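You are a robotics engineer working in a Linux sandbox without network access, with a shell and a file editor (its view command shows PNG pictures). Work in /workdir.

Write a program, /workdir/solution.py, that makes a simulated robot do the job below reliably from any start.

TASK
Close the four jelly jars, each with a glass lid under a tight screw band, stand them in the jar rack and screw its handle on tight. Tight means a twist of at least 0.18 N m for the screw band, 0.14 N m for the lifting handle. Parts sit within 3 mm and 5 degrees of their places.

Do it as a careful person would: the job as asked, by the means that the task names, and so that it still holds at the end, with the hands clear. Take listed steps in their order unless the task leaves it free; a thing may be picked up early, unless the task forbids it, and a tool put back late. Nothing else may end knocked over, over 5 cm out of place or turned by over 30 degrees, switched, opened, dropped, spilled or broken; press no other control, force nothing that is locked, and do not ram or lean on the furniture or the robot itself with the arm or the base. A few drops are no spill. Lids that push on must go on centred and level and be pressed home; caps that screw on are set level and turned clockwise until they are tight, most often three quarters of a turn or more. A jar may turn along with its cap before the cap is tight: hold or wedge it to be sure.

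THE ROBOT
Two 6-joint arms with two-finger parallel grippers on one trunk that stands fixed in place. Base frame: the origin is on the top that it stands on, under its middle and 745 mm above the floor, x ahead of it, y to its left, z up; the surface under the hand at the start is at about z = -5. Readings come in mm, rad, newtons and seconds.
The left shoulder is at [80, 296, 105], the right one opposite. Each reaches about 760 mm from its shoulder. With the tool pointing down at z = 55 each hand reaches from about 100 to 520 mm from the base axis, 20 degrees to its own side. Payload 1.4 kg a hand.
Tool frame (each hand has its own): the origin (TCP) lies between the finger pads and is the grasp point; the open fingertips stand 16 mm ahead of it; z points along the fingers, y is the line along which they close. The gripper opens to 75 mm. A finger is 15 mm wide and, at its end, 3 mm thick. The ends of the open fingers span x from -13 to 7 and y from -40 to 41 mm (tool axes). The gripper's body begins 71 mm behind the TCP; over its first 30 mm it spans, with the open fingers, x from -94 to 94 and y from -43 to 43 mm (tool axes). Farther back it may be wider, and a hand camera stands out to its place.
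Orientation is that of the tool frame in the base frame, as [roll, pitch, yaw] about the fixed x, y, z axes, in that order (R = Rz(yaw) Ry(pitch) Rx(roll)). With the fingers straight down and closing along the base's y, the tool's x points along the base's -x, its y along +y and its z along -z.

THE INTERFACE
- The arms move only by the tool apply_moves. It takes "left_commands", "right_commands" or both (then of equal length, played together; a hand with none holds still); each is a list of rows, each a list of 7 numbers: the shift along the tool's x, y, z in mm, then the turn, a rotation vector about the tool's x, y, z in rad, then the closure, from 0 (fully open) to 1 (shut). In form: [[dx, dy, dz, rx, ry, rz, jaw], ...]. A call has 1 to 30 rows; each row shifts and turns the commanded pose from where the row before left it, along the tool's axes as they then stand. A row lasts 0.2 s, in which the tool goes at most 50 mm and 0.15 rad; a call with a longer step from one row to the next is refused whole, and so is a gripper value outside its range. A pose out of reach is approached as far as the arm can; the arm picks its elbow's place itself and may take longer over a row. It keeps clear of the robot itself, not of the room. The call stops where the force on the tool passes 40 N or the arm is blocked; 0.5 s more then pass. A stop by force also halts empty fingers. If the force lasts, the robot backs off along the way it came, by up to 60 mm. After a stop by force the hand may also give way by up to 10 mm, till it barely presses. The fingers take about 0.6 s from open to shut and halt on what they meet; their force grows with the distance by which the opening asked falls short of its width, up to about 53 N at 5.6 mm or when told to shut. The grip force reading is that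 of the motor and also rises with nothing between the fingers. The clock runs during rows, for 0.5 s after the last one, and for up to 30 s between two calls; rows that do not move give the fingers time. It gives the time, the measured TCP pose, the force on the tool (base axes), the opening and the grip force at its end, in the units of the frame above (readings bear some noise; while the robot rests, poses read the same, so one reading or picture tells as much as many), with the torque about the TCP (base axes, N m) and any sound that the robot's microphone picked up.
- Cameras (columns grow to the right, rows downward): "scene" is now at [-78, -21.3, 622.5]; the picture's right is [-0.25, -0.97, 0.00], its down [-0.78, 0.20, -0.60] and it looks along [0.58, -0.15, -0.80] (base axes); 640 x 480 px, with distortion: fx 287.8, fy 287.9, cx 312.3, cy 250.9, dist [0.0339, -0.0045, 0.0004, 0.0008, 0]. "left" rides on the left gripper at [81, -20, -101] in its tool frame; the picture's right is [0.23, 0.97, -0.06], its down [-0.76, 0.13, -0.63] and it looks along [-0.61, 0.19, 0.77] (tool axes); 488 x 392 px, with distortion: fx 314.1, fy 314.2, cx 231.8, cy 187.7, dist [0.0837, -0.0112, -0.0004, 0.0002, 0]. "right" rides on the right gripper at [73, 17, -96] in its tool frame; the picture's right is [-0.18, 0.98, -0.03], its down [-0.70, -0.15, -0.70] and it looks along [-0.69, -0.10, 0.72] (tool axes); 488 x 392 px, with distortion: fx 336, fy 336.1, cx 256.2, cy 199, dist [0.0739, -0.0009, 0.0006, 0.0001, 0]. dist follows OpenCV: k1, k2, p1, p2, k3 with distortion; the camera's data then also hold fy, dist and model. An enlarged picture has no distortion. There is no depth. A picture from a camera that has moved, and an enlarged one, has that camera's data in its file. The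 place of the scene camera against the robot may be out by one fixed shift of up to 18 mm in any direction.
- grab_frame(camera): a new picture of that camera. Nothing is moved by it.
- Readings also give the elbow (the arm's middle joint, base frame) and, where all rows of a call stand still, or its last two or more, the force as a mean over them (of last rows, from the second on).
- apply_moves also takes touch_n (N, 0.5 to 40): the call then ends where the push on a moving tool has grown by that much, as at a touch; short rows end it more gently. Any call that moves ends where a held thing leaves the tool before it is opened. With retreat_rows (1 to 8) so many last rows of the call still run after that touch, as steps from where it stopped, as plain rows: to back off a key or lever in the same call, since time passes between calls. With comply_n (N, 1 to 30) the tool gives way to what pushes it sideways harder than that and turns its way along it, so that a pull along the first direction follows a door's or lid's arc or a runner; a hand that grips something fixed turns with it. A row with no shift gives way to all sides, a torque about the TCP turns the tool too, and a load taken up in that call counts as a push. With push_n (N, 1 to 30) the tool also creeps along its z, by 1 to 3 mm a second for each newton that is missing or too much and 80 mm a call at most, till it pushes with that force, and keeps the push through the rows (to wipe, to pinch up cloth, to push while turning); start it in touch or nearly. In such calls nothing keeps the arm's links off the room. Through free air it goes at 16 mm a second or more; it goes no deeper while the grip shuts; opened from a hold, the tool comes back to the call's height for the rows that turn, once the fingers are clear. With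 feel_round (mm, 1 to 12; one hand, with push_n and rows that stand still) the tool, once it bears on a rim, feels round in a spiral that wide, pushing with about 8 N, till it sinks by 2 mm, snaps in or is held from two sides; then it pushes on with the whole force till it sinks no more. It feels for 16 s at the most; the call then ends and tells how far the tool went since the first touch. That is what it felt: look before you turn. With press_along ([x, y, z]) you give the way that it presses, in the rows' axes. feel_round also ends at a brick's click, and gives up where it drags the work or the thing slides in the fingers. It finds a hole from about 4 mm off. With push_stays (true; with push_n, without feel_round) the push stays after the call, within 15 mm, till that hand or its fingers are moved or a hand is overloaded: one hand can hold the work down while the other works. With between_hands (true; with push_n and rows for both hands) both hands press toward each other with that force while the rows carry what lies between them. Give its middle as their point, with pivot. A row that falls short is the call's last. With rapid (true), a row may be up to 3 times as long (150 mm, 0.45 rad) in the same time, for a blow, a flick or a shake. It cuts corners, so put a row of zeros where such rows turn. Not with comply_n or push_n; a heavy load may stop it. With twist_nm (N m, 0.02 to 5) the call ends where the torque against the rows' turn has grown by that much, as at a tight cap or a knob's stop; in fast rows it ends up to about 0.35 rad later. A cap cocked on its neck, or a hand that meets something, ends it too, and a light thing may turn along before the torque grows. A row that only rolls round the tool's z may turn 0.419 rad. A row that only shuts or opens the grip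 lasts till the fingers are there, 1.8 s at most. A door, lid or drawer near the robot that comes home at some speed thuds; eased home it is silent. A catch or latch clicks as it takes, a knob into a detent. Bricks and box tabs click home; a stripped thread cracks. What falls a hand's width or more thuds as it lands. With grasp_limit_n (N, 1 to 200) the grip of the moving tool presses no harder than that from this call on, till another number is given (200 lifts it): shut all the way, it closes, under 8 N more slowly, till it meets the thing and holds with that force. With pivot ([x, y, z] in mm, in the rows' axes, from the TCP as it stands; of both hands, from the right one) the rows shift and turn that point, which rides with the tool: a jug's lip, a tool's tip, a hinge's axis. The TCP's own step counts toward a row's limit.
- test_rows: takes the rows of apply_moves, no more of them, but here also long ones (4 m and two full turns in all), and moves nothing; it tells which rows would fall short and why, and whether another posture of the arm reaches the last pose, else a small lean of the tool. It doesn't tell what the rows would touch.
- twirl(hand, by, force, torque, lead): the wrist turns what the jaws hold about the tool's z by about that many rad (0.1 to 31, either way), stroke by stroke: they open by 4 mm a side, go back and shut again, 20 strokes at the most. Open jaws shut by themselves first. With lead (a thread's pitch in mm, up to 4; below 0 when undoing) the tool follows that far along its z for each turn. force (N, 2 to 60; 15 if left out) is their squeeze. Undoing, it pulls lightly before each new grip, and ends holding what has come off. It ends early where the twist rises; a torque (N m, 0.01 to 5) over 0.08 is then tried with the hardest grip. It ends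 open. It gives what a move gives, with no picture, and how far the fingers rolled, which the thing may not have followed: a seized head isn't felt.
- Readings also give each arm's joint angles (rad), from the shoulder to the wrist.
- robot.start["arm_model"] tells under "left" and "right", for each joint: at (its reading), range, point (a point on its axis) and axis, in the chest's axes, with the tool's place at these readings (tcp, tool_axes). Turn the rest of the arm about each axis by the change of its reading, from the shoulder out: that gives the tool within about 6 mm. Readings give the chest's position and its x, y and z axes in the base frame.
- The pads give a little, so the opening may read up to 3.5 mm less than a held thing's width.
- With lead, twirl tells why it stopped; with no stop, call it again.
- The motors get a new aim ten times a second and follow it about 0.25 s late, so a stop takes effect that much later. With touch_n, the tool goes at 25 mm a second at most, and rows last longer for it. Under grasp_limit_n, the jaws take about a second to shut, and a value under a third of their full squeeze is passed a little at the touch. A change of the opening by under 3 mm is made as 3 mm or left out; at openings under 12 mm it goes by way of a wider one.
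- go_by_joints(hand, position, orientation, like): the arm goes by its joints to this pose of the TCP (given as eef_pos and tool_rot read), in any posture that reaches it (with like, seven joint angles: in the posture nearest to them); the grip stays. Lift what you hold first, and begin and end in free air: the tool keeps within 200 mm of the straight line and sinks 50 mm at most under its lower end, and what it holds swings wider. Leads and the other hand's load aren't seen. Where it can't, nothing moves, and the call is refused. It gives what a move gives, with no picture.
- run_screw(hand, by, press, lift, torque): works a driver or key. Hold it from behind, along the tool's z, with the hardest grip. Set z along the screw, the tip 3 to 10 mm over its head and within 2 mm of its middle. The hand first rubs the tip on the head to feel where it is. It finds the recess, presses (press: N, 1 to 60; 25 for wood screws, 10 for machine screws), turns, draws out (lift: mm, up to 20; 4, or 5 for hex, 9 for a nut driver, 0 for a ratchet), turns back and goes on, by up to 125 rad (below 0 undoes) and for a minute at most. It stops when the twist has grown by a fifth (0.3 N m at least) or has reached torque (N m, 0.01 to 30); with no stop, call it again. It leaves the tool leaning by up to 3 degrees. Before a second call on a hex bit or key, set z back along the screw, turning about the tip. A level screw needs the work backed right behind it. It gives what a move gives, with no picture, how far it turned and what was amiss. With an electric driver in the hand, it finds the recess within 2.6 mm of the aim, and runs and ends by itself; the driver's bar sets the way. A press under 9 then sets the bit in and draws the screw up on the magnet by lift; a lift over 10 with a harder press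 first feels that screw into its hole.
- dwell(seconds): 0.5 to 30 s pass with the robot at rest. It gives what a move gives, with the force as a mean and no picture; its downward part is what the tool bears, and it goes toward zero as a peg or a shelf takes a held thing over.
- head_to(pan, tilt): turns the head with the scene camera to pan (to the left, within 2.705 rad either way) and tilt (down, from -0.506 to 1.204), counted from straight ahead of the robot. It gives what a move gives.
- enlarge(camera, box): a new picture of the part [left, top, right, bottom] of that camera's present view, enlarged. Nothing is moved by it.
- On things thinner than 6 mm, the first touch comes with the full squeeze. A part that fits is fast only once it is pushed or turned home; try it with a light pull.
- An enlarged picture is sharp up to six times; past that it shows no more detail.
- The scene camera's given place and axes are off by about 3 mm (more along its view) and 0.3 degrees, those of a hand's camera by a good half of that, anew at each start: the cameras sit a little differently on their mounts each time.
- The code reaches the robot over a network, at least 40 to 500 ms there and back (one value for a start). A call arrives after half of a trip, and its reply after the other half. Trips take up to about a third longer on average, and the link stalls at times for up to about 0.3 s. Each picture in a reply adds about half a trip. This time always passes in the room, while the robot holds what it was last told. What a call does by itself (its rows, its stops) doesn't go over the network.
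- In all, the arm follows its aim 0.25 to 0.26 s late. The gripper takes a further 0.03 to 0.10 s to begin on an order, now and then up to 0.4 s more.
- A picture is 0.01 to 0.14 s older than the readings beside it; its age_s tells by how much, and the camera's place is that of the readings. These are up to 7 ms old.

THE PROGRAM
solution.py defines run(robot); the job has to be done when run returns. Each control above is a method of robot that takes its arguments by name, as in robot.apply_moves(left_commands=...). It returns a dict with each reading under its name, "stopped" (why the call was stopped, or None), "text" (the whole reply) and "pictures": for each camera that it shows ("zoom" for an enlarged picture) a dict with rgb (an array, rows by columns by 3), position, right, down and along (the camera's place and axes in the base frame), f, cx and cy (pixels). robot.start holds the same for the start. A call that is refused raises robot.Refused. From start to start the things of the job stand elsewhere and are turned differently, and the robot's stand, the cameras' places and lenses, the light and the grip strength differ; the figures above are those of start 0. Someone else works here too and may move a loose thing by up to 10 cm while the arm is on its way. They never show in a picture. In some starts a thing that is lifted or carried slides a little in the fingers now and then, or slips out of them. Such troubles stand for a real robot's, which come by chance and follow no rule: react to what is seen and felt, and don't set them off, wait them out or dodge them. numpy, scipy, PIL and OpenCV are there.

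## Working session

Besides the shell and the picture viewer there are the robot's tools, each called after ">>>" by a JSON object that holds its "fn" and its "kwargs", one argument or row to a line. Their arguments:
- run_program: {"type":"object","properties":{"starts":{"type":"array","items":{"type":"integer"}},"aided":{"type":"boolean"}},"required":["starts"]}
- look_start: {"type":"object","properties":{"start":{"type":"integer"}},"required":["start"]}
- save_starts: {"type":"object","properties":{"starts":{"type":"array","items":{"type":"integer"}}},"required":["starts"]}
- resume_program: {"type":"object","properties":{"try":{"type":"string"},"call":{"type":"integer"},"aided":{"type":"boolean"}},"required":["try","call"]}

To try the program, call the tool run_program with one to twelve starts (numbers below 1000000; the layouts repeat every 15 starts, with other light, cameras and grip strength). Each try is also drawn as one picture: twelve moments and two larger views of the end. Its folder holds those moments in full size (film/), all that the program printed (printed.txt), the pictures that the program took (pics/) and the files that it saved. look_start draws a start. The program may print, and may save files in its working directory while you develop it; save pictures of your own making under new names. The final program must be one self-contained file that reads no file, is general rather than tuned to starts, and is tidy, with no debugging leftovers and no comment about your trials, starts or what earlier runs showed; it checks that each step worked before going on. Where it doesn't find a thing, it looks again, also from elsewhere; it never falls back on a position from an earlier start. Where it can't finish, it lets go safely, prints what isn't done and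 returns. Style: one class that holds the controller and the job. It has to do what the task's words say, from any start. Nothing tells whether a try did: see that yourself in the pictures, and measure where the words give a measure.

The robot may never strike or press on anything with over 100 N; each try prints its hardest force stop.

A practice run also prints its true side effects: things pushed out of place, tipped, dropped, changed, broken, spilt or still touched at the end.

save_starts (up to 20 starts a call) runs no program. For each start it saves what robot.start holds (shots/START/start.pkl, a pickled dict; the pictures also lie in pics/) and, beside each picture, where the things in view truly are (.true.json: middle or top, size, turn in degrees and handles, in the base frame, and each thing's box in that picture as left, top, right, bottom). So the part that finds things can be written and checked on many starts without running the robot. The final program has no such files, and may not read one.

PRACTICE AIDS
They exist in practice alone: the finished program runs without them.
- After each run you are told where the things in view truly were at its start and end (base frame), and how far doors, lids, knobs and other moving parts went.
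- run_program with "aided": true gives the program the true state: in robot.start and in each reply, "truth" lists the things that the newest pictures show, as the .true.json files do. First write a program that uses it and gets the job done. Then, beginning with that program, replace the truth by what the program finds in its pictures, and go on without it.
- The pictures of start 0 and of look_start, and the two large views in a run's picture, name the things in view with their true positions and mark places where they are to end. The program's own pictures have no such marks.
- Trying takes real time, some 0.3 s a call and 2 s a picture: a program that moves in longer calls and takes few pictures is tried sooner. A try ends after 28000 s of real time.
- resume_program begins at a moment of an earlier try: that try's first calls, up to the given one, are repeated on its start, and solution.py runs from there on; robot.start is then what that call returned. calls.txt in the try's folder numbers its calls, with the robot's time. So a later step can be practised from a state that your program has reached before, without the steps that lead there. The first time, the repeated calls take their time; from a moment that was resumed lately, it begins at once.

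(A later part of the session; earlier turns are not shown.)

```bash
cd /workdir && cat dev/60_job.py
```

```text
    # ---------------------------------------------------------------- screwing

    def rolled(self, arm, poses, roll):
        """Poses turned about the tool's z axis till the last joint stands at that angle, counted clockwise."""
        for _ in range(3):
            poses = poses @ turn(Z, roll - arm.side * (self.angles(arm, poses)[..., 5] - arm.offsets[5]))
        return poses

    def stroke(self, arm, axis, angle, pitch, step, **options):
        """Swing the tool clockwise about the z axis of a frame, down a thread of that pitch, by a step a row.
        Returns whether a rising twist ended it."""
        start = inv(axis) @ self.tool(arm, arm.command)
        angles = np.linspace(0, angle, int(abs(angle) / step) + 2)[1:]
        joints = self.angles(arm, axis @ shift(z=-pitch * angles / (2 * np.pi)) @ turn(Z, -angles) @ start)
        return self.play(arm, joints, **options)

    def tighten(self, arm, axis, angle, pitch, twist):
        """A stroke that ends at a twist; returns whether it did and a slow second try meets that twist again."""
        return (self.stroke(arm, axis, angle, pitch, 0.065, twist_nm=twist)
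                and self.stroke(arm, axis, 12 * DEG, 0.0, 0.02, twist_nm=twist))

    def roll_to(self, arm, roll):
        """Axis and angle of the stroke about the axis of what is held that brings the last joint to that angle."""
        tool = self.tool(arm, arm.command)
        now = arm.side * (self.joints(arm, arm.command)[5] - arm.offsets[5])
        extra = rotation_vector(inv(tool @ turn(Z, roll - now)) @ self.rolled(arm, tool, roll))[Z]
        return tool @ arm.load_pose, roll - now + extra

    def plan_meeting(self, arm):
        """A pose of the held jar at which the hand can turn its band, and the other hand's pose on its body."""
        holder, jar, grip, count = self.other(arm), arm.load, inv(arm.load_pose), 20000
        places = self.random.uniform((120, -260, 25), (500, 260, 170), (count, 3))
        swing, tilt, side, slant = self.random.uniform((-0.9, 0.2, -0.9, 1.5), (0.9, 0.8, 0.9, 1.8), (count, 4)).T
        heading = np.arctan2(*(places - self.base(arm)).T[1::-1]) + swing
        poses = shift_to(places) @ turn(Z, heading) @ turn(Y, -tilt)
        turns = self.rolled(arm, (poses @ grip)[:, None], np.linspace(-ROLL, ROLL, 5))
        holds = poses @ shift(z=HOLD_HEIGHT) @ turn(Z, np.pi + side) @ turn(Y, -slant) @ DOWN
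        holds = holds[:, None] @ shift(z=[0, -65])
        costs = places[:, Z] / 30 + 4 * tilt + apart(places, origin(jar.pose)) / 100
        costs[np.isnan(np.hstack([self.solve(arm, turns), self.solve(holder, holds)])).any((1, 2))] = np.inf
        order = np.argsort(costs)[:np.isfinite(costs).sum()]
        for batch in np.split(order, range(200, len(order), 200)):
            totals = self.strain(holder, holds[batch], costs[batch], ignore=[jar], grazing=False)
            totals = self.strain(arm, turns[batch], totals, ignore=[jar], load=(jar, inv(grip)), grazing=False)
            for index in batch[np.argsort(totals)[:(totals < costs[batch] + 8).sum()]]:
                gaps = self.clearance(arm, self.angles(arm, turns[index]), ignore=[jar],
                                      others_joints=self.angles(holder, holds[index, 0]))
                if gaps.min() > 14:
                    return poses[index], holds[index, 0]
        raise RuntimeError("there is no room for both hands on a jar")

    # ---------------------------------------------------------------- the job

    def screw_costs(self, arm, jar, poses):
        """How awkward it is for a hand to turn a band on a jar that stands at each of these poses."""
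        grips = shift_to(origin(poses) * (1, 1, 0))[:, None] @ shift(z=[90] * 5 + [130]) @ DOWN
        return self.strain(arm, self.rolled(arm, grips, ROLL * np.array([-1, -0.5, 0, 0.5, 1, -1])), ignore=[jar])

    def close_jar(self, jar):
        """The next step in closing a jar, with the arm to which the least has to be brought."""
        astray = {arm.name: self.screw_costs(arm, jar, jar.pose[None])[0] > 6 for arm in self.arms}

        def errands(arm):
            far = [min(apart(origin(part.pose), self.base(arm)) for part in self.known(kind)) > 460
                   for kind in COVERS[jar.stage:]]
            return sum(far) + 1.1 * astray[arm.name] + apart(origin(jar.pose), self.base(arm)) / 9000

        arm = min(self.arms, key=errands)
        if astray[arm.name]:
            spots, costs = self.free_spots(jar, arm)
            self.relocate([jar], CARRY_TILTS, spots, costs + 3 * self.screw_costs(arm, jar, spots))
        elif jar.stage == OPEN:
            self.put_lid(arm, jar)
        elif jar.stage == LIDDED:
            self.put_band(arm, jar)
        else:
            self.take_hold(arm, jar, inv(jar.pose) @ self.rolled(arm, jar.pose @ self.grips(jar), 0.0))
            self.tighten_band(arm, jar)

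    def put_lid(self, receiver, jar):
        """Put a lid on a jar, or else bring one nearer."""
        height, rim, _ = SEATS["lid"]
        goals = shift(*origin(jar.pose)[:2], height) @ HEADINGS
        plan = self.plan_carry(self.known("lid"), np.arange(-10, 26, 5) * DEG, goals, rim=rim, onto=jar)
        if not plan:
            self.bring(self.known("lid"), receiver)
            return
        self.pick(plan)
        self.seat(plan.arm, plan.goal, jar)
        self.join(plan.thing, jar)
        self.let_go(plan.arm, plan.thing)
        self.locate(plan.arm, jar, self.tool(plan.arm))

    def put_band(self, arm, jar):
        """Put a band on a jar and screw it on, or else bring one nearer.
        A band that isn't on its thread may spring off, so the hand keeps hold of it throughout."""
        height, rim, _ = SEATS["band"]
        bands = self.known("band")
        grip = self.grips(bands[0])
        goal = self.rolled(arm, shift(*origin(jar.pose)[:2], height) @ grip, -ROLL) @ inv(grip)
        plan = self.plan_carry(bands, np.zeros(1), goal[None], arms=[arm], rim=rim, onto=jar)
        if not plan:
            self.bring(bands, arm)
            return
        self.pick(plan)
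        self.seat(arm, plan.goal, jar)
        self.stroke(arm, *self.roll_to(arm, ROLL), BAND_PITCH, 0.14, push_n=4)
        self.accept_pose(arm)
        self.join(plan.thing, jar)
        jar.pose = self.tool(arm) @ arm.load_pose @ shift(z=plan.thing.height - jar.height)
        self.tighten_band(arm, jar)

    def join(self, cover, jar):
        """Count a lid or band as part of a jar from now on."""
        self.things = [thing for thing in self.things if thing is not cover]
        self.set_stage(jar, jar.stage + 1)

    def tighten_band(self, arm, jar):
        """Lift a jar by the band that the hand holds, tighten that against the other hand, and set the jar down."""
        holder = self.other(arm)
        self.lift(arm, jar)
        meeting, hold = self.plan_meeting(arm)
        self.travel(arm, self.rolled(arm, meeting @ inv(arm.load_pose), -ROLL))
        self.check_load(arm)
        hold = shift_to(origin(self.tool(arm) @ arm.load_pose @ shift(z=HOLD_HEIGHT)) - origin(hold)) @ hold
        self.travel(holder, hold @ shift(z=-65))
        try:
            self.settle(holder, hold, 1.2)
            self.turn_band(arm, holder, jar)
        finally:
            self.set_fingers(holder, FULL_OPENING)
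            self.accept_pose(holder)
            self.straight(holder, self.tool(holder) @ shift(z=-65))
        self.park(holder)
        self.put_aside(arm, self.nearest_arm(self.rack))

    def turn_band(self, arm, holder, jar):
        """Turn a band till it is tight.  The holder lets the jar go back with the band between the strokes."""
        for _ in range(5):
            self.set_fingers(holder, 0)
            if holder.width < 10:
                band = self.new_thing("band")
                band.pose, band.lost, jar.lost = jar.pose, False, True
                arm.load, arm.load_pose = band, arm.load_pose @ shift(z=jar.height - band.height)
                self.things.append(band)
                self.set_stage(jar, LIDDED)
                raise RuntimeError("a band's thread hasn't caught")
            if self.tighten(arm, *self.roll_to(arm, ROLL), BAND_PITCH, BAND_TWIST):
                self.set_stage(jar, TIGHT)
                arm.load_pose = arm.load_pose @ shift(z=JAR_HEIGHTS[THREADED] - jar.height)
                return
            self.set_fingers(holder, FULL_OPENING)
            self.stroke(arm, *self.roll_to(arm, -ROLL), BAND_PITCH, 0.14)
        raise RuntimeError("a band doesn't get tight")

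    def sight_rack(self, arm, near):
        """Go to a pose near the given one and measure from there how the rack differs from its noted pose.
        Where the hand sees too little of the plate, the head has to confirm that it hasn't moved."""
        self.travel(arm, self.vantage(arm, near, moved(self.rack, rims((40, 0), (PLATE_RADIUS, 0))[::3])))
        seen = self.see_rack(self.look(arm, origin(self.rack), PLATE_RADIUS), self.rack, close=True)
        if seen is None and self.take_stock(self.look()):
            seen = self.rack
        if seen is None or apart(origin(seen), origin(self.rack)) > 15:
            raise RuntimeError("the rack isn't where it should be")
        return seen @ inv(self.rack)

    def rack_jar(self, jars):
        """Stand one of the closed jars in the farthest empty ring, or else bring one nearer."""
        racked = [origin(jar.pose) for jar in self.known("jar") if jar.stage == RACKED]
        rings = origin(self.rack @ HEADINGS[::6] @ shift(RING_OFFSET, RING_OFFSET))
        ring = max((ring for ring in rings if all(apart(ring, place) > 30 for place in racked)),
                   key=lambda ring: apart(ring, self.base(self.nearest_arm(self.rack))))
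        plan = self.plan_carry(jars, np.arange(-10, 36, 5) * DEG, shift_to(ring) @ HEADINGS, rim=RING_HEIGHT)
        if not plan:
            self.bring(jars, self.nearest_arm(self.rack))
            return
        arm, jar = plan.arm, plan.thing
        self.pick(plan)
        self.seat(arm, plan.goal)
        jar.stage = RACKED
        self.let_go(arm, jar)

    def mount_handle(self, handle):
        """Put the standing handle on the rack's stud, or else bring it nearer."""
        height, rim, _ = SEATS["handle"]
        plan = self.plan_carry([handle], np.arange(-10, 36, 5) * DEG, levelled(self.rack, height) @ HEADINGS, rim=rim)
        if not plan:
            self.bring([handle], self.nearest_arm(self.rack))
            return
        arm = plan.arm
        self.pick(plan)
        self.seat(arm, plan.goal)
        handle.stage = THREADED
        self.let_go(arm, handle)

    def plan_stroke(self, handle):
        """Arm, grip and angle for as long a stroke on the mounted handle as comes easily."""
        grips = (HEADINGS[::6, None] @ self.grips(handle, np.arange(-50, 51, 5) * DEG)).reshape(-1, 4, 4)
        sweeps = np.array([200, 160, 130, 110, 90, 70, 50, 30, 15]) * DEG
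        strokes = (handle.pose @ turn(Z, np.linspace(0, -sweeps, 6).T))[:, None] @ grips[:, None]
        stages = np.concatenate([strokes, self.backed(handle, strokes[:, :, ::5])], 2)
        costs = 20 / sweeps[:, None] + 8 * (1 + grips[:, Z, Z])
        costs = np.array([self.strain(arm, stages, costs, ignore=[handle], width=FULL_OPENING) for arm in self.arms])
        if np.isinf(costs.min()):
            raise RuntimeError("no hand can turn the handle")
        arm, sweep, grip = np.unravel_index(np.argmin(costs), costs.shape)
        return self.arms[arm], grips[grip], sweeps[sweep]

    def screw_handle(self, handle):
        """Give the mounted handle one stroke, which ends early once it is tight."""
        arm, grip, sweep = self.plan_stroke(handle)
        self.take_hold(arm, handle, grip)
        if self.tighten(arm, handle.pose, sweep, HANDLE_PITCH, HANDLE_TWIST):
            handle.stage = TIGHT
        handle.pose = handle.pose @ turn(Z, rotation_vector(inv(handle.pose) @ self.tool(arm) @ inv(grip))[Z])
        self.let_go(arm, handle)

    def next_step(self):
        if self.rack is None:
            self.survey()
        for arm in self.arms:
            if not arm.calibrated:
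                self.calibrate(arm)
        if not self.take_stock(self.turn_head(0.0)):
            self.recover()
        if not all(thing.searches for thing in self.missing()):
            self.search()
        jars, handles = [jar for jar in self.known("jar") if jar.stage != RACKED], self.known("handle")
        unclosed = [jar for jar in jars if jar.stage < TIGHT and all(map(self.known, COVERS[jar.stage:]))]
        lying = [thing for thing in jars + handles * (not unclosed) if not self.upright(thing)]
        if lying:
            self.focus = lying[0]
            self.stand_up(self.focus, self.nearest_arm(self.rack))
        elif unclosed:
            self.focus = min(unclosed, key=lambda jar: (jar.failures // 3, -jar.stage, abs(jar.pose[Y, 3])))
            self.close_jar(self.focus)
        elif self.missing():
            self.search_afresh()
        elif jars:
            self.rack_jar(jars)
        elif handles[0].stage == OPEN:
            self.mount_handle(handles[0])
        else:
            self.screw_handle(handles[0])

    def clear_hands(self):
        """Set down whatever a hand still holds and fold the arms away."""
        for arm in sorted(self.arms, key=lambda arm: bool(arm.load)):
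            if arm.load and not self.holds(arm, arm.load):
                arm.load.lost, arm.load = True, None
            if arm.load:
                raised = shift(z=RING_HEIGHT) @ self.tool(arm)
                if np.isfinite(self.solve(arm, raised)).all():
                    self.straight(arm, raised, 0.25)
                self.put_aside(arm, arm)
            self.set_fingers(arm, FULL_OPENING)
            self.park(arm)

    def recover(self):
        """Clear the hands and see anew where everything is."""
        self.clear_hands()
        self.follow_rack()
        for pan in HEAD_PANS:
            self.take_stock(self.turn_head(pan))

    def attempt(self, action):
        """Returns whether an action went through."""
        try:
            action()
        except (RuntimeError, self.robot.Refused) as trouble:
            self.note(trouble)
            self.focus.failures += 1
            return False
        return True

    def put_down_here(self):
        """As a last resort, lower what a hand holds till it bears on whatever is under it, and let go."""
        for arm in self.arms:
            if arm.load:
                for _ in range(5):
                    self.press(arm, 40)
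                self.let_go(arm, arm.load)

    def undone(self):
        """What is still to do, in words."""
        stages = [thing.stage for thing in self.things if thing.kind == "jar"]
        handle = next(thing for thing in self.things if thing.kind == "handle")
        counts = {"jar(s) not closed tight": sum(stage < TIGHT for stage in stages),
                  "jar(s) not in the rack": sum(stage < RACKED for stage in stages),
                  "handle not screwed on tight": int(handle.stage < TIGHT)}
        return ", ".join(f"{count} {words}" for words, count in counts.items() if count)

    def work(self):
        """Do the job step by step, recovering from those that fail, and leave the hands empty and clear."""
        setbacks = 0
        for _ in range(MOST_STEPS):
            if not self.undone() or setbacks > MOST_SETBACKS:
                break
            ready = not setbacks or self.rack is None or self.attempt(self.recover)
            setbacks = 0 if ready and self.attempt(self.next_step) else setbacks + 1
        if self.rack is not None and not self.attempt(self.clear_hands):
            self.attempt(self.put_down_here)
            self.attempt(self.clear_hands)
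        print(f"Not done: {self.undone()}." if self.undone() else "Four jars closed and racked, handle tight.")

    def note(self, trouble):
        print("Setback:", trouble)
```

```bash
cd /workdir && cat dev/50_carry.py
```

```text
    # ---------------------------------------------------------------- picking and placing

    @staticmethod
    def grips(thing, tilts=0.0):
        """Poses of the tool in a thing's frame, tilted about the line of the pads."""
        by_band = thing.kind == "jar" and thing.stage >= THREADED
        height, ahead = (thing.height - 11, 2) if by_band else GRIPS[thing.kind]
        fingertip_dip = 5 * np.abs(np.sin(tilts)) * (thing.kind in COVERS)
        return shift(z=height + fingertip_dip) @ turn(Y, -tilts) @ DOWN @ shift(z=-ahead)

    def backed(self, thing, poses):
        """World poses of the tool from which open fingers no longer reach a thing that they held."""
        if thing.kind == "jar":
            return poses @ shift(z=-np.where(poses[..., Z, 3] < JAR_SHOULDER, thing.height - 16, 36))
        return poses @ shift(z=-18 if self.on_rack(thing) else -36)

    def vantage(self, arm, pose, points, **scene):
        """A pose near the given one, and turned the same, from which a hand's camera sees these points best."""
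        view = self.place_camera(self.lenses[arm.name], arm)
        tool = view.pose @ inv(arm.mount)
        visible = self.hand_outline(view, arm, tool)
        if arm.load:
            self.blank(view, visible, moved(tool @ arm.load_pose, self.hull(arm.load)))
        visible = cv2.erode(visible, np.ones((25, 25)), borderType=cv2.BORDER_CONSTANT, borderValue=0)
        offsets = np.mgrid[-100:101:20, -100:101:20, 0:61:20].reshape(3, -1).T
        poses = shift_to(offsets) @ pose
        _, seen = self.seen_share(view, visible, visible, self.project(view, moved(tool @ inv(poses), points)))
        costs = self.strain(arm, poses[:, None], 25 * (1 - seen) + norm(offsets, axis=1) / 20, grazing=False, **scene)
        return poses[np.argmin(costs)] if np.isfinite(costs.min()) else pose

    def locate(self, arm, thing, near):
        """Go to a pose near the given one, measure from there where a thing rests, and check its surroundings."""
        self.travel(arm, self.vantage(arm, near, moved(thing.pose, self.hull(thing)[::7])))
        pose, score = self.measure(arm, thing, thing.pose)
        thing.lost = score < GOOD_FIT - 0.05
        thing.pose = pose = thing.pose if thing.lost else pose
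        if not self.take_stock(self.look(arm)) or thing.lost or thing.pose is not pose:
            raise RuntimeError(f"a {thing.kind} or something near it isn't where it was")

    @staticmethod
    def holds(arm, thing):
        """Whether the opening of the fingers is that of a square hold on the thing."""
        return np.abs(np.subtract(WIDTHS[thing.kind], arm.width)).min() < 3

    def grasp(self, arm, thing, force=200):
        self.set_fingers(arm, 0, force)
        if not self.holds(arm, thing):
            self.set_fingers(arm, FULL_OPENING)
            raise RuntimeError(f"the {arm.name} hand missed a {thing.kind}")

    def take_hold(self, arm, thing, grip):
        self.focus = thing
        self.park(self.other(arm))
        self.locate(arm, thing, self.backed(thing, thing.pose @ grip))
        self.travel(arm, self.backed(thing, thing.pose @ grip), margin=10)
        self.settle(arm, thing.pose @ grip, 0.8)
        self.grasp(arm, thing, SQUEEZE)

    def lift(self, arm, thing):
        """Raise a thing that the fingers have shut on."""
        held = inv(self.tool(arm)) @ thing.pose
        arm.load, arm.load_pose = thing, shift(y=-(held @ shift(z=norm(origin(held))))[Y, 3]) @ held
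        self.straight(arm, shift(z=LIFT) @ self.tool(arm), 0.25)

    def see_load(self, arm):
        """Measure where the load is against the tool; returns how well its model fits."""
        thing, pose = arm.load, self.tool(arm) @ arm.load_pose
        view = self.look(arm, origin(pose @ shift(z=thing.height / 2)), np.hypot(thing.radius, thing.height / 2) + 8)
        tool = view.pose @ inv(arm.mount)
        edges = [(moved(arm.load_pose, body), mix) for body, mix in self.edges(thing)]
        found, score = self.fit(view, edges, tool, (3, 1, 0.5, 0.3, 0.2, 0.3), 3, view.visible)
        for reach in (3, 8):
            slid, slid_score = self.fit(view, edges, tool, (4, 1, 4, 0.7, 5, 0.7), reach, view.visible)
            if slid_score > score + 0.04:
                found, score = slid, slid_score
        if score > FAIR_FIT:
            arm.load_pose = inv(tool) @ found @ arm.load_pose
        return score

    def check_load(self, arm):
        if self.see_load(arm) <= FAIR_FIT:
            raise RuntimeError(f"a {arm.load.kind} has slipped in the {arm.name} hand")

    def press(self, arm, depth):
        """Lower the load till it bears on something, by at least that depth if it can; returns its pose."""
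        down = [float(value) for value in -self.tool(arm)[Z, :3]]
        self.send(arm, np.zeros((min(5 + int(depth / 1.3), 30), 6)), push_n=5, press_along=down)
        self.accept_pose(arm)
        return self.tool(arm) @ arm.load_pose

    def aim(self, arm, goal, jar):
        """Measure the load, and the jar or else the rack that it goes on; returns the corrected goal."""
        near = shift(z=SEATS[arm.load.kind][1] + LIFT) @ goal @ inv(arm.load_pose)
        if jar:
            self.locate(arm, jar, near)
            correction = shift(*(origin(jar.pose @ shift(z=jar.height)) - origin(goal))[:2])
        else:
            correction = self.sight_rack(arm, near)
        self.check_load(arm)
        return correction @ goal

    def seat(self, arm, goal, jar=None):
        """Lower the load into its place on a jar or else on the rack; while it lands on a rim, try again close by."""
        (_, rim, slack), heights = SEATS[arm.load.kind], []
        for offset in SEARCH:
            if jar or not heights:
                goal = self.aim(arm, goal, jar)
                above = shift(z=rim + 6) @ goal
                self.travel(arm, above @ inv(arm.load_pose), margin=10)
            self.settle(arm, shift_to(offset) @ above @ inv(arm.load_pose))
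            heights.append(self.press(arm, rim + 6)[Z, 3])
            level = self.see_load(arm) > GOOD_FIT and (self.tool(arm) @ arm.load_pose)[Z, Z] > np.cos(8 * DEG)
            if level and heights[-1] < max(goal[Z, 3] + slack, np.median(heights) - 0.55 * rim):
                return
            self.straight(arm, shift(z=above[Z, 3] - heights[-1]) @ self.tool(arm), 0.25)
            if not level:
                break
        raise RuntimeError(f"a {arm.load.kind} doesn't go down into its place")

    def let_go(self, arm, thing):
        if arm.load:
            pose = self.tool(arm) @ arm.load_pose
            thing.pose = levelled(pose, pose[Z, 3]) if pose[Z, Z] > 0.9 else pose
        arm.load = None
        self.set_fingers(arm, FULL_OPENING)
        self.straight(arm, self.backed(thing, self.tool(arm)))

    def pick_costs(self, arm, thing, poses, grips):
        """How awkward it is to pick a thing at each of these poses with each of these grips."""
        picks = poses[..., None, :, :] @ grips
        stages = np.stack([picks, self.backed(thing, picks), shift(z=LIFT) @ picks], -3)
        return self.strain(arm, stages, ignore=[thing], width=FULL_OPENING)

    def put_costs(self, arm, thing, goals, grips, costs, rim=0.0, onto=None):
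        """How awkward it is to put a thing at each of these poses with each of these grips."""
        puts = goals[:, None] @ grips
        stages = np.stack([puts, self.backed(thing, puts), shift(z=rim + LIFT) @ puts], -3)
        return self.strain(arm, stages, costs, ignore=[thing, onto], width=FULL_OPENING)

    def plan_carry(self, things, tilts, goals, costs=0.0, arms=None, **place):
        """The easiest way for either arm to take one of these things to one of the goals, or None."""
        plans = []
        for arm, thing in itertools.product(arms or self.arms, things):
            spins = HEADINGS[::12 if not self.upright(thing) else 6 if thing.kind == "handle" else 1]
            grips = self.grips(thing, tilts)
            picks = self.pick_costs(arm, thing, thing.pose @ spins, grips)
            hides_nut = (thing.kind == "handle") * np.abs(spins[:, X, Y, None])
            picks += 6 * hides_nut + self.random.uniform(0, 3 * thing.failures, picks.shape)
            extra = picks.min(0) + (tilts / (18 * DEG)) ** 2 * self.upright(thing) + np.reshape(costs, (-1, 1))
            puts = self.put_costs(arm, thing, goals, grips, extra + thing.failures, **place)
            goal, grip = np.unravel_index(np.argmin(puts), puts.shape)
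            if np.isfinite(puts[goal, grip]):
                spin = spins[np.argmin(picks[:, grip])]
                plans.append(SimpleNamespace(cost=puts[goal, grip], arm=arm, thing=thing, grip=spin @ grips[grip],
                                             goal=goals[goal] @ inv(spin)))
        return min(plans, key=lambda plan: plan.cost, default=None)

    def pick(self, plan):
        self.take_hold(plan.arm, plan.thing, plan.grip)
        self.lift(plan.arm, plan.thing)

    def free_spots(self, thing, arm):
        """Upright poses on bare table in every heading, with costs that favour room and an arm's easy reach."""
        places = CELLS[::3, ::3][self.on_table[::3, ::3]]
        cylinders = self.obstacles([thing])
        gaps = apart(places[:, None], cylinders) - cylinders[:, 2] - thing.radius
        reach, way = apart(places, self.base(arm)), apart(places, origin(thing.pose))
        costs = (((np.maximum(100 - gaps, 0) / 30) ** 2).max(1) + np.maximum(170 - places[:, X], 0) / 10
                 + (np.maximum(np.abs(reach - 265) - 65, 0) / 15) ** 2 + way / 150)
        free = np.flatnonzero(gaps.min(1) > 25)
        best = free[np.union1d(np.argsort(costs[free])[:50], np.argsort((costs + way / 25)[free])[:20])]
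        return (shift_to(places[best])[:, None] @ HEADINGS[::2]).reshape(-1, 4, 4), np.repeat(costs[best], 12)

    def set_down(self, arm, goal):
        self.travel(arm, shift(z=LIFT) @ goal @ inv(arm.load_pose))
        self.see_load(arm)
        self.straight(arm, shift(z=8) @ goal @ inv(arm.load_pose))
        if self.press(arm, 12)[Z, 3] > goal[Z, 3] + 12:
            raise RuntimeError(f"something is in the way under a {arm.load.kind}")
        self.let_go(arm, arm.load)

    def put_aside(self, arm, receiver):
        """Set the load down as it was picked up, if possible within an arm's easy reach."""
        thing = arm.load
        goals, costs = self.free_spots(thing, receiver)
        goals = goals @ self.rest(thing, thing.pose)
        costs = self.put_costs(arm, thing, goals, inv(arm.load_pose)[None], costs[:, None])
        if np.isinf(costs.min()):
            raise RuntimeError(f"there is no room for a {thing.kind}")
        self.set_down(arm, goals[np.argmin(costs)])

    def plan_clearing(self, thing):
        """A way to move one of a thing's neighbours away from it, or None."""
        place = self.middle(thing)
        for other in sorted(self.known(), key=lambda other: apart(self.middle(other), place))[1:4]:
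            if self.upright(other) and not self.on_rack(other) and apart(self.middle(other), place) < 170:
                spots, costs = self.free_spots(other, self.nearest_arm(other.pose))
                costs += np.maximum(220 - apart(origin(spots), place), 0) / 4
                if plan := self.plan_carry([other], CARRY_TILTS, spots, costs):
                    return plan
        return None

    def relocate(self, things, tilts, goals, costs):
        """Move one of these things to one of the goals, or else make room for that."""
        plan = self.plan_carry(things, tilts, goals, costs) or self.plan_clearing(things[0])
        if not plan:
            raise RuntimeError(f"no hand gets at a {things[0].kind}")
        self.pick(plan)
        self.set_down(plan.arm, plan.goal)
        plan.thing.moves += 1

    def bring(self, things, receiver):
        """Move one of these like things into an arm's easy reach."""
        nearest = min(things, key=lambda thing: apart(origin(thing.pose), self.base(receiver)))
        self.relocate(things, CARRY_TILTS, *self.free_spots(nearest, receiver))

    def stand_up(self, thing, receiver):
        """Stand up a thing that lies on its side, or else lay it where that can be done next."""
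        lying = min(RESTS[thing.kind], key=lambda rest: rest[Z, Z])
        spots, costs = self.free_spots(thing, receiver)
        tips = np.array([0, -7, 7, -14, 14]) * DEG
        stands = shift(z=12 * np.abs(np.sin(tips))) @ turn(Y, tips)
        raising = self.grips(thing, np.array([-60, -54, 64, 68]) * DEG)
        later = self.pick_costs(receiver, thing, spots[:, None] @ lying @ HEADINGS[::12], raising).min((1, 2))
        later = np.minimum(later, 25) + 8 * (1 + thing.moves)
        goals = np.concatenate([(spots[:, None] @ stands).reshape(-1, 4, 4), spots @ lying])
        costs = np.concatenate([(costs[:, None] + (tips / (8 * DEG)) ** 2).ravel(), costs + later])
        tilts = np.array([-129, -114, -99, -84, -69, -63, -59, -55, -51, 55, 60, 64, 68, 84, 99, 114, 129, 144]) * DEG
        self.relocate([thing], tilts, goals, costs)
```

```bash
cd /workdir && cat dev/20_plan.py dev/30_cam.py
```

```text
    # ---------------------------------------------------------------- keeping clear

    @staticmethod
    def hand_spheres(arm, width):
        """Rows of x, y, z and radius that fill the hand, in the tool frame; the fingers come first."""
        finger = [(3, 2, 12, 4), (2, 4, 0, 6), (-11, 4, -2, 5), (1, 6, -15, 7), (-23, 6, -16, 7), (0, 9, -32, 9),
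                  (-18, 9, -32, 9), (-36, 9, -32, 9), (-3, 11, -56, 12), (-30, 11, -56, 12), (-54, 11, -56, 12)]
        spheres = [(x, side * (width / 2 + y), z, r) for x, y, z, r in finger for side in (-1, 1)]
        spheres += [(x, y, -88, 22) for x in (-75, -44, -13) for y in (-23, 23)]
        spheres += [(-44, 0, -130, 38), (-44, 0, -167, 42)]
        camera = origin(arm.mount) + (8, 0, -11)
        return np.array(spheres + [(*camera, 20), (20, camera[Y] / 2, -115, 13), (50, camera[Y], -115, 13)])

    @staticmethod
    def thing_spheres(thing):
        """Rows of x, y, z and radius that fill a thing, in its own frame."""
        if thing.kind == "handle":
            return np.array([(0, 0, 10, 14), (0, -22, 34, 9), (0, 0, 34, 9), (0, 22, 34, 9)], float)
        size = min(thing.height / 2, 13)
        rings = [circle(thing.radius - size + 1, z, 6) for z in {size, thing.height / 2, thing.height - size}]
        return np.insert(np.concatenate(rings), 3, size, axis=1)

    def spheres(self, arm, joints, width=None, load=None):
        """World centres and radii of spheres that fill load, hand and arm, and how many may graze the table."""
        upper, fore, wrist, tool = self.links(arm, joints)
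        hand = self.hand_spheres(arm, arm.width if width is None else width)
        thing, held = load or (arm.load, arm.load_pose)
        grazing = 16
        if thing:
            carried = self.thing_spheres(thing)
            hand = np.vstack([np.column_stack([moved(held, carried[:, :3]), carried[:, 3]]), hand])
            grazing += len(carried)
        parts = [(tool, hand), (wrist, np.array([(-42, 0, 0, 38), (-25, 0, -40, 42), (0, 0, -74, 45)])),
                 (fore, np.array([(-60, 0, z, 42) for z in (40, 95, 145, 195)])),
                 (upper, np.array([(0, 0, 205, 42), (0, 0, 264, 52)]))]
        centres = np.concatenate([moved(frame, rows[:, :3]) for frame, rows in parts], -2)
        return centres, np.concatenate([rows[:, 3] for _, rows in parts]), grazing

    def fixtures(self):
        """Upright cylinders, as rows of x, y, radius and top, round the head's pole and the arms' feet."""
        middle = (self.base(self.arms[0]) + self.base(self.arms[1]))[:2] / 2 - (60, 0)
        rows = [(*(middle - (22, 0)), 34, 250), (*middle, 58, 48)]
        for arm in self.arms:
            x, y, _ = self.base(arm)
            rows += [(x + 5, y, 55, 160)] + [(x + dx, y + dy, 26, 22) for dx in (-24, 9) for dy in (-88, -52, 52, 88)]
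        return rows

    def obstacles(self, ignore=()):
        """Upright cylinders, as rows of x, y, radius and top, round everything on the table."""
        rows = self.fixtures()
        for thing in self.known():
            if not any(thing is other for other in ignore):
                x, y, z = self.middle(thing)
                standing = abs(thing.pose[Z, Z]) > 0.9
                radius = thing.radius if standing else np.hypot(thing.radius, thing.height / 2)
                rows.append((x, y, radius, z + thing.height / 2 if standing else 2 * z))
        x, y, _ = origin(self.rack)
        rows += [(x, y, PLATE_RADIUS, PLATE_TOP + RING_HEIGHT), (x, y, 7, POST_TOP)]
        return np.vstack([rows, self.clutter])

    def clearance(self, arm, joints, ignore=(), width=None, load=None, others_joints=PARKED, grazing=True):
        """Least distance from load, hand and arm to anything else, for each row of joint angles."""
        centres, radii, low = self.spheres(arm, joints, width, load)
        cylinders = self.obstacles(ignore)
        aside = np.hypot(centres[..., None, X] - cylinders[:, 0], centres[..., None, Y] - cylinders[:, 1])
        aside, above = aside - cylinders[:, 2], centres[..., None, Z] - cylinders[:, 3]
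        gaps = np.where((aside > 0) & (above > 0), np.hypot(aside, above), np.maximum(aside, above))
        unseen = max((thing.height + 5 for thing in self.missing() if not (arm.load or thing.searches)), default=0)
        gaps = np.minimum(gaps.min(-1), centres[..., Z] - unseen + 25 * grazing * (np.arange(len(radii)) < low))
        other_centres, other_radii, _ = self.spheres(self.other(arm), others_joints)
        distances, nearest = cKDTree(other_centres).query(centres, k=6)
        return (np.minimum(gaps, (distances - other_radii[nearest]).min(-1)) - radii).min(-1)

    def strain(self, arm, poses, costs=0.0, **scene):
        """Add to the costs of candidates how awkward each is; its poses lie along the last axis of the stack.
        Those that are impossible, or among many far from the best, get inf."""
        joints = self.solve(arm, poses).reshape(-1, poses.shape[-3], 6)
        wrist = ((joints[..., 4] - np.pi / 2) ** 2 + 0.25 * joints[..., 5] ** 2).mean(-1)
        cramped = (np.maximum(0.14 - self.joint_room(arm, joints).min(-1), 0) / 0.05) ** 2
        for refused in arm.refused:
            cramped += np.maximum(200 - norm((joints - refused) * LEVERS, axis=-1).min(-1), 0) / 6
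        least = np.broadcast_to(costs, poses.shape[:-3]).ravel() + wrist + cramped
        order = np.argsort(least)[:np.isfinite(least).sum()]
        totals = np.full(len(least), np.inf)
        for batch in np.split(order, range(400, len(order), 400)):
            if not len(batch) or least[batch[0]] > totals.min():
                break
            gap = self.clearance(arm, joints[batch], **scene).min(-1)
            totals[batch] = least[batch] + np.where(gap > 1, (np.maximum(22 - gap, 0) / 6) ** 2, np.inf)
        return totals.reshape(poses.shape[:-3])

    def waypoints(self, arm, joints):
        """Joint angles of poses above and behind a pose, to pass through on the way to or from it."""
        pose = self.links(arm, joints)[-1]
        plane = shift_to(origin(pose)) @ turn(Z, arm.side * joints[0])
        up, back, pitch = np.array(list(itertools.product((0, 30, 60, 100, 150, 220), (0, 60, 150),
                                                          (0, 0.2, 0.4, 0.7)))).T
        poses = plane @ shift(-back, 0, up) @ turn(Y, -pitch) @ inv(plane) @ pose
        found = self.solve(arm, np.concatenate([poses[1:], pose @ shift(z=[-40, -80])]))
        return np.vstack([joints, found[np.isfinite(found[:, 0])]])

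    def travel(self, arm, goal, margin=25.0):
        """Go to joint angles or a pose by a short way that keeps clear of everything."""
        goal = self.solve(arm, goal) if goal.ndim == 2 else goal
        if np.isnan(goal).any():
            raise RuntimeError(f"a pose is out of the {arm.name} arm's reach")
        self.accept_pose(arm)
        start = self.joints(arm)
        scene = dict(others_joints=self.joints(self.other(arm)), grazing=False)
        ends = np.array([start, goal])
        end_gaps, end_points = self.clearance(arm, ends, **scene), origin(self.links(arm, ends)[-1])

        def crowding(first, last):
            path = np.linspace(first, last, int(norm((last - first) * LEVERS) / 20) + 2)
            gaps = self.clearance(arm, path, **scene)
            from_ends = norm(origin(self.links(arm, path)[-1])[:, None] - end_points, axis=-1)
            escape = np.minimum(0.4 * from_ends, np.maximum(-end_gaps, 0))
            wanted = np.minimum(margin, (end_gaps + escape + 0.2 * from_ends).min(-1))
            if (gaps < np.minimum(wanted - 3, wanted / 2)).any():
                return np.inf
            return 4 * np.maximum(wanted - gaps, 0).max() ** 2

        def tipping(joints):
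            if not arm.load:
                return np.zeros(len(joints))
            return 3000 * (1 - (self.links(arm, joints)[-1] @ arm.load_pose)[:, Z, Z]) * (arm.load.kind == "jar")

        outs, ins = self.waypoints(arm, start), self.waypoints(arm, goal)
        lengths = ((norm((outs - start) * LEVERS, axis=1) + tipping(outs))[:, None]
                   + norm((outs[:, None] - ins) * LEVERS, axis=2) * 0.9
                   + norm((ins - goal) * LEVERS, axis=1) + tipping(ins))
        out_costs, in_costs, best, corners = {}, {}, np.inf, None
        for i, j in zip(*np.unravel_index(np.argsort(lengths, axis=None), lengths.shape)):
            if lengths[i, j] >= best:
                break
            if i not in out_costs:
                out_costs[i] = crowding(start, outs[i])
            if j not in in_costs:
                in_costs[j] = crowding(ins[j], goal)
            cost = lengths[i, j] + out_costs[i] + in_costs[j]
            if cost < best and (cost := cost + crowding(outs[i], ins[j])) < best:
                best, corners = cost, [start] + [outs[i]] * int(i > 0) + [ins[j]] * int(j > 0) + [goal]
        if corners is None:
            raise RuntimeError(f"there is no free way for the {arm.name} arm")
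        self.follow(arm, [np.linspace(a, b, 41) for a, b in zip(corners, corners[1:])], 0.7 if arm.load else 0.88)

    # ---------------------------------------------------------------- cameras

    @staticmethod
    def lens(picture):
        """A picture with its camera's data; the camera's pose is as the robot gives it."""
        axes = Rotation.from_matrix(np.transpose([picture["right"], picture["down"], picture["along"]]))
        given = pose_of(axes, picture["position"])
        return SimpleNamespace(
            rgb=picture["rgb"], size=np.array(picture["rgb"].shape[1::-1]), given=given, pose=given,
            focal=np.array([picture["f"], picture.get("fy", picture["f"])]),
            centre=np.array([picture["cx"], picture["cy"]]),
            distortion=np.array(picture.get("dist", np.zeros(5)), float))

    @staticmethod
    def project(view, points):
        local = (points - origin(view.pose)) @ view.pose[:3, :3]
        x, y = np.moveaxis(local[..., :2] / np.maximum(local[..., 2:], 1), -1, 0)
        k1, k2, p1, p2, _ = view.distortion
        r2 = np.minimum(x * x + y * y, 2.5)
        scale = 1 + k1 * r2 + k2 * r2 * r2 + np.clip(2 * (p1 * y + p2 * x), -0.1, 0.1)
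        return view.centre + view.focal * np.stack([x * scale + p2 * r2, y * scale + p1 * r2], -1)

    @staticmethod
    def unproject(view, pixels, height):
        """Where the rays through pixels meet the level plane at that height."""
        flat = ((np.asarray(pixels, float) - view.centre) / view.focal).reshape(-1, 1, 2)
        flat = cv2.undistortPoints(flat, np.eye(3), view.distortion)[:, 0]
        rays = np.insert(flat, 2, 1, axis=1) @ view.pose[:3, :3].T
        return origin(view.pose) + rays * (height - view.pose[Z, 3]) / np.minimum(rays[:, 2:], -1e-3)

    @staticmethod
    def sample(image, pixels):
        pixels = np.clip(pixels, -9, 9999).astype(np.float32)
        return cv2.remap(image, pixels, None, cv2.INTER_LINEAR, borderMode=cv2.BORDER_REPLICATE)

    def place_camera(self, view, arm):
        """Set a view's true world pose from the one given for it, and note what the robot hides in it."""
        if arm:
            view.pose = self.tool(arm, view.given @ inv(arm.given_mount)) @ arm.mount
        else:
            view.pose = shift(z=self.scene_lift) @ view.given
        view.arm = arm
        view.visible = self.unhidden(view)
        return view

    def look(self, arm=None, point=None, radius=None):
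        """A picture from a hand's camera or else the head's, enlarged to a ball round a point if one is given."""
        name = arm.name if arm else "scene"
        whole = self.lenses[name]
        if arm:
            whole.given = self.read_pose(name) @ arm.given_mount
        if point is not None:
            pixels = self.project(self.place_camera(whole, arm), point + radius * BALL)
            half = np.clip((np.ptp(pixels, axis=0) / whole.size).max(), 1 / 6, 1) * whole.size / 2
            middle = np.clip((pixels.min(0) + pixels.max(0)) / 2, half, whole.size - half)
            if half[0] < 0.46 * whole.size[0]:
                box = [int(value) for value in (*(middle - half), *(middle + half))]
                return self.place_camera(self.lens(self.robot.enlarge(camera=name, box=box)["pictures"]["zoom"]), arm)
        view = self.lens(self.robot.grab_frame(camera=name)["pictures"][name])
        whole.given = view.given
        return self.place_camera(view, arm)

    def turn_head(self, pan):
        self.reading = self.robot.head_to(pan=float(pan), tilt=0.95)
        return self.look()

    @staticmethod
    def log_colours(view, blur=0.7):
        return np.log(cv2.GaussianBlur(view.rgb.astype(np.float32), (0, 0), blur) + 8)

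    # ---------------------------------------------------------------- the rack as a calibration target

    def plate_holes(self, view, centre):
        """Places of round dark spots, on the level plane through a point near the rack."""
        steps = np.arange(-170, 170, 0.5)
        plane = np.dstack([*np.meshgrid(steps, steps), np.zeros((len(steps),) * 2)]) + centre
        image = np.log(self.sample(view.rgb.mean(2, dtype=np.float32), self.project(view, plane)) + 8)
        ticks = np.arange(-11, 12) * 0.5
        hole = np.clip(np.hypot(*np.meshgrid(ticks, ticks)) - 2.5, 0, 1).astype(np.float32)
        match = np.pad(cv2.matchTemplate(image, hole, cv2.TM_CCOEFF_NORMED), 11)
        depth = np.pad(cv2.matchTemplate(image, hole, cv2.TM_CCOEFF), 11) / (hole.var() * hole.size)
        i, j = np.nonzero((match == cv2.dilate(match, np.ones((11, 11)))) & (match > 0.72) & (depth > 0.2))
        fine = [self.peak_offset(match[i, j - 1], match[i, j], match[i, j + 1]),
                self.peak_offset(match[i - 1, j], match[i, j], match[i + 1, j])]
        return plane[i, j, :2] + 0.5 * np.transpose(fine)

    @staticmethod
    def peak_offset(before, peak, after):
        return 0.5 * (before - after) / np.minimum(before + after - 2 * peak, -1e-6)

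    @staticmethod
    def lattice(spots):
        """The largest set of spots on one square grid, and their whole-number places on it."""
        tree = cKDTree(spots)
        pairs = tree.query_pairs(1.2 * HOLE_PITCH, output_type="ndarray")
        best = (spots[:0], spots[:0])
        if len(pairs) < 12:
            return best
        sides = spots[pairs[:, 0]] - spots[pairs[:, 1]]
        angle = np.angle(np.exp(4j * np.arctan2(sides[:, Y], sides[:, X])).sum()) / 4
        padded = np.insert(spots, 2, 1, axis=1)
        for seed in np.argsort(-tree.query_ball_point(spots, 2.3 * HOLE_PITCH, return_length=True))[:4]:
            grid = (spots - spots[seed]) @ turn(Z, angle)[:2, :2] / np.median(norm(sides, axis=1))
            for reach in (2.3, 3.5, 5, 7, 10, 15, 15):
                good = (np.abs(grid - grid.round()).max(1) < (0.25 if reach < 10 else 0.12))
                good &= norm(grid, axis=1) < reach
                if good.sum() < 5:
                    break
                warp = cv2.findHomography(spots[good], grid[good].round())[0] if good.sum() > 14 else None
                if warp is None:
                    grid = padded @ np.linalg.lstsq(padded[good], grid[good].round(), rcond=None)[0]
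                else:
                    grid = cv2.perspectiveTransform(spots[None], warp)[0]
            if good.sum() > len(best[0]):
                best = (spots[good], grid[good].round())
        return best

    def see_rack(self, view, guess, close=False):
        """World pose of the middle of the rack's plate, turned as near the guess as may be, or None.
        If the guess is likely to be close, a few holes that agree with it will do."""
        spots, grid = self.lattice(self.plate_holes(view, origin(guess)))
        warp = cv2.findHomography(grid, spots)[0] if len(spots) >= (12 if close else 25) else None
        if warp is None:
            return None
        greenness = self.log_colours(view) @ np.float32([-0.6, 1, -0.4])
        middles = np.array(list(itertools.product(range(-8, 9), repeat=2)))
        rims = []
        for radius in (PLATE_RADIUS - 4, PLATE_RADIUS + 5):
            rim = cv2.perspectiveTransform(circle(radius / HOLE_PITCH, count=60)[:, :2] + middles[:, None], warp)
            rims.append(self.sample(greenness, self.project(view, np.insert(rim, 2, guess[Z, 3], axis=2))))
        squares = ((grid - middles[:, None]) ** 2).sum(-1)
        scores = np.clip((rims[1] - rims[0]) / 0.1, 0, 1).sum(1) - 3 * ((squares > 53) | (squares < 1)).sum(1)
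        expected = moved(inv(guess), np.insert(spots, 2, guess[Z, 3], axis=1))
        agreement = np.abs(np.sqrt(squares) * HOLE_PITCH - norm(expected, axis=1)).max(1) < 0.45 * HOLE_PITCH
        scores += 12 * (close & agreement)
        second, first = np.argsort(scores)[-2:]
        if scores[first] < max(8, scores[second] + 3):
            return None
        holes = np.insert((grid - middles[first]) * HOLE_PITCH, 2, 0, axis=1)
        rays = moved(inv(view.pose), np.insert(spots, 2, guess[Z, 3], axis=1))
        rays = rays[:, :2] / rays[:, 2:]
        _, rotation, position = cv2.solvePnP(holes, rays, np.eye(3), None, flags=cv2.SOLVEPNP_IPPE)
        for _ in range(2):
            misses = norm(cv2.projectPoints(holes, rotation, position, np.eye(3), None)[0][:, 0] - rays, axis=1)
            good = misses <= 2.5 * np.median(misses)
            rotation, position = cv2.solvePnPRefineLM(holes[good], rays[good], np.eye(3), None, rotation, position)
        poses = view.pose @ pose_of(Rotation.from_rotvec(rotation.ravel()), position.ravel()) @ turn(Z, round_angles(4))
        pose = poses[np.argmax(poses[:, :3, X] @ guess[:3, X])]
        return pose if pose[Z, Z] > 0.95 else None

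    def viewpoints(self, arm, point, distances, gap):
        """Joint angles from which a hand's camera sees a point ahead of its fingers, and how good each is."""
        count = 30000
        slope, spin = self.random.uniform(0, 1.05, count), self.random.uniform(-np.pi, np.pi, (2, count))
        distance, gaze_angle = self.random.uniform(*distances, count), self.random.uniform(22, 36, count) * DEG
        gaze = shift_to(point) @ turn(Z, spin[0]) @ turn(Y, slope) @ DOWN @ turn(Z, spin[1]) @ shift(z=-distance)
        poses = gaze @ inv(shift_to(origin(arm.mount)) @ turn(Y, -gaze_angle))
        joints = self.solve(arm, poses)
        fit = (self.joint_room(arm, joints) > 0.08) & (np.abs(joints[:, 4] - np.pi / 2) < 0.55)
        chosen = np.flatnonzero(fit & (poses[:, Z, Z] < -0.6))[:500]
        gaps = self.clearance(arm, joints[chosen], grazing=False)
        chosen = chosen[gaps > np.clip(gaps.max(initial=0) - 10, 20, gap)]
        return joints[chosen], np.cos(slope[chosen]) * distances[0] / distance[chosen]

    def calibrate(self, arm):
        """Find an arm's joint offsets, its base and its camera's mount from views of the rack."""
        tried, sightings, plausible = [], [], True
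        while plausible and len(sightings) < 7 and len(tried) < 14:
            joints, merit = self.viewpoints(arm, origin(self.rack), (220, 520), 30 if sightings else 60)
            if not len(joints):
                break
            if tried:
                merit = merit * norm((joints[:, None] - tried) * (1, 1, 1, 1, 2, 1), axis=2).min(1)
            tried.append(joints[np.argmax(merit)])
            self.travel(arm, tried[-1], margin=35 if sightings else 60)
            view = self.look(arm, origin(self.rack), 125 if sightings else 175)
            seen = self.see_rack(view, self.rack)
            if seen is not None:
                self.colours(view)
                sightings.append((view.given @ inv(arm.given_mount), inv(view.pose) @ seen))
                misses = self.fit_arm(arm, sightings)
                plausible = misses.max() < 30 and apart(self.base(arm), origin(arm.given_foot)) < 45
                if len(sightings) > 3 and misses.max() > 8:
                    del sightings[np.argmax(misses)]
                    self.fit_arm(arm, sightings)
        if not plausible:
            arm.offsets, arm.foot, arm.mount = np.zeros(6), arm.given_foot, arm.given_mount
        self.park(arm)
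        arm.calibrated = not self.follow_rack() and plausible and len(sightings) > 3
        if not arm.calibrated:
            raise RuntimeError(f"the {arm.name} camera doesn't find the rack in its place")

    def fit_arm(self, arm, sightings):
        """Fit an arm's errors to sightings of the rack; returns how badly each agrees."""
        read_poses, racks = map(np.array, zip(*sightings))
        spreads = np.concatenate([np.array([0.5, 0.8, 0.8, 4, 4, 4]) * DEG, [15, 15, 12], [DEG, DEG, 0],
                                  [1.5] * 3, [0.2 * DEG] * 3])

        def misses(values):
            errors = values * spreads
            arm.offsets = errors[:6]
            arm.foot, arm.mount = arm.given_foot @ small_move(errors[6:12]), arm.given_mount @ small_move(errors[12:])
            miss = inv(self.rack) @ self.tool(arm, read_poses) @ arm.mount @ racks
            return np.hstack([origin(miss) / 0.5, rotation_vector(miss) / (0.1 * DEG)])

        fitted = least_squares(lambda values: np.append(misses(values), values), np.zeros(len(spreads)),
                               loss="soft_l1", f_scale=3)
        return norm(misses(fitted.x), axis=1)
```

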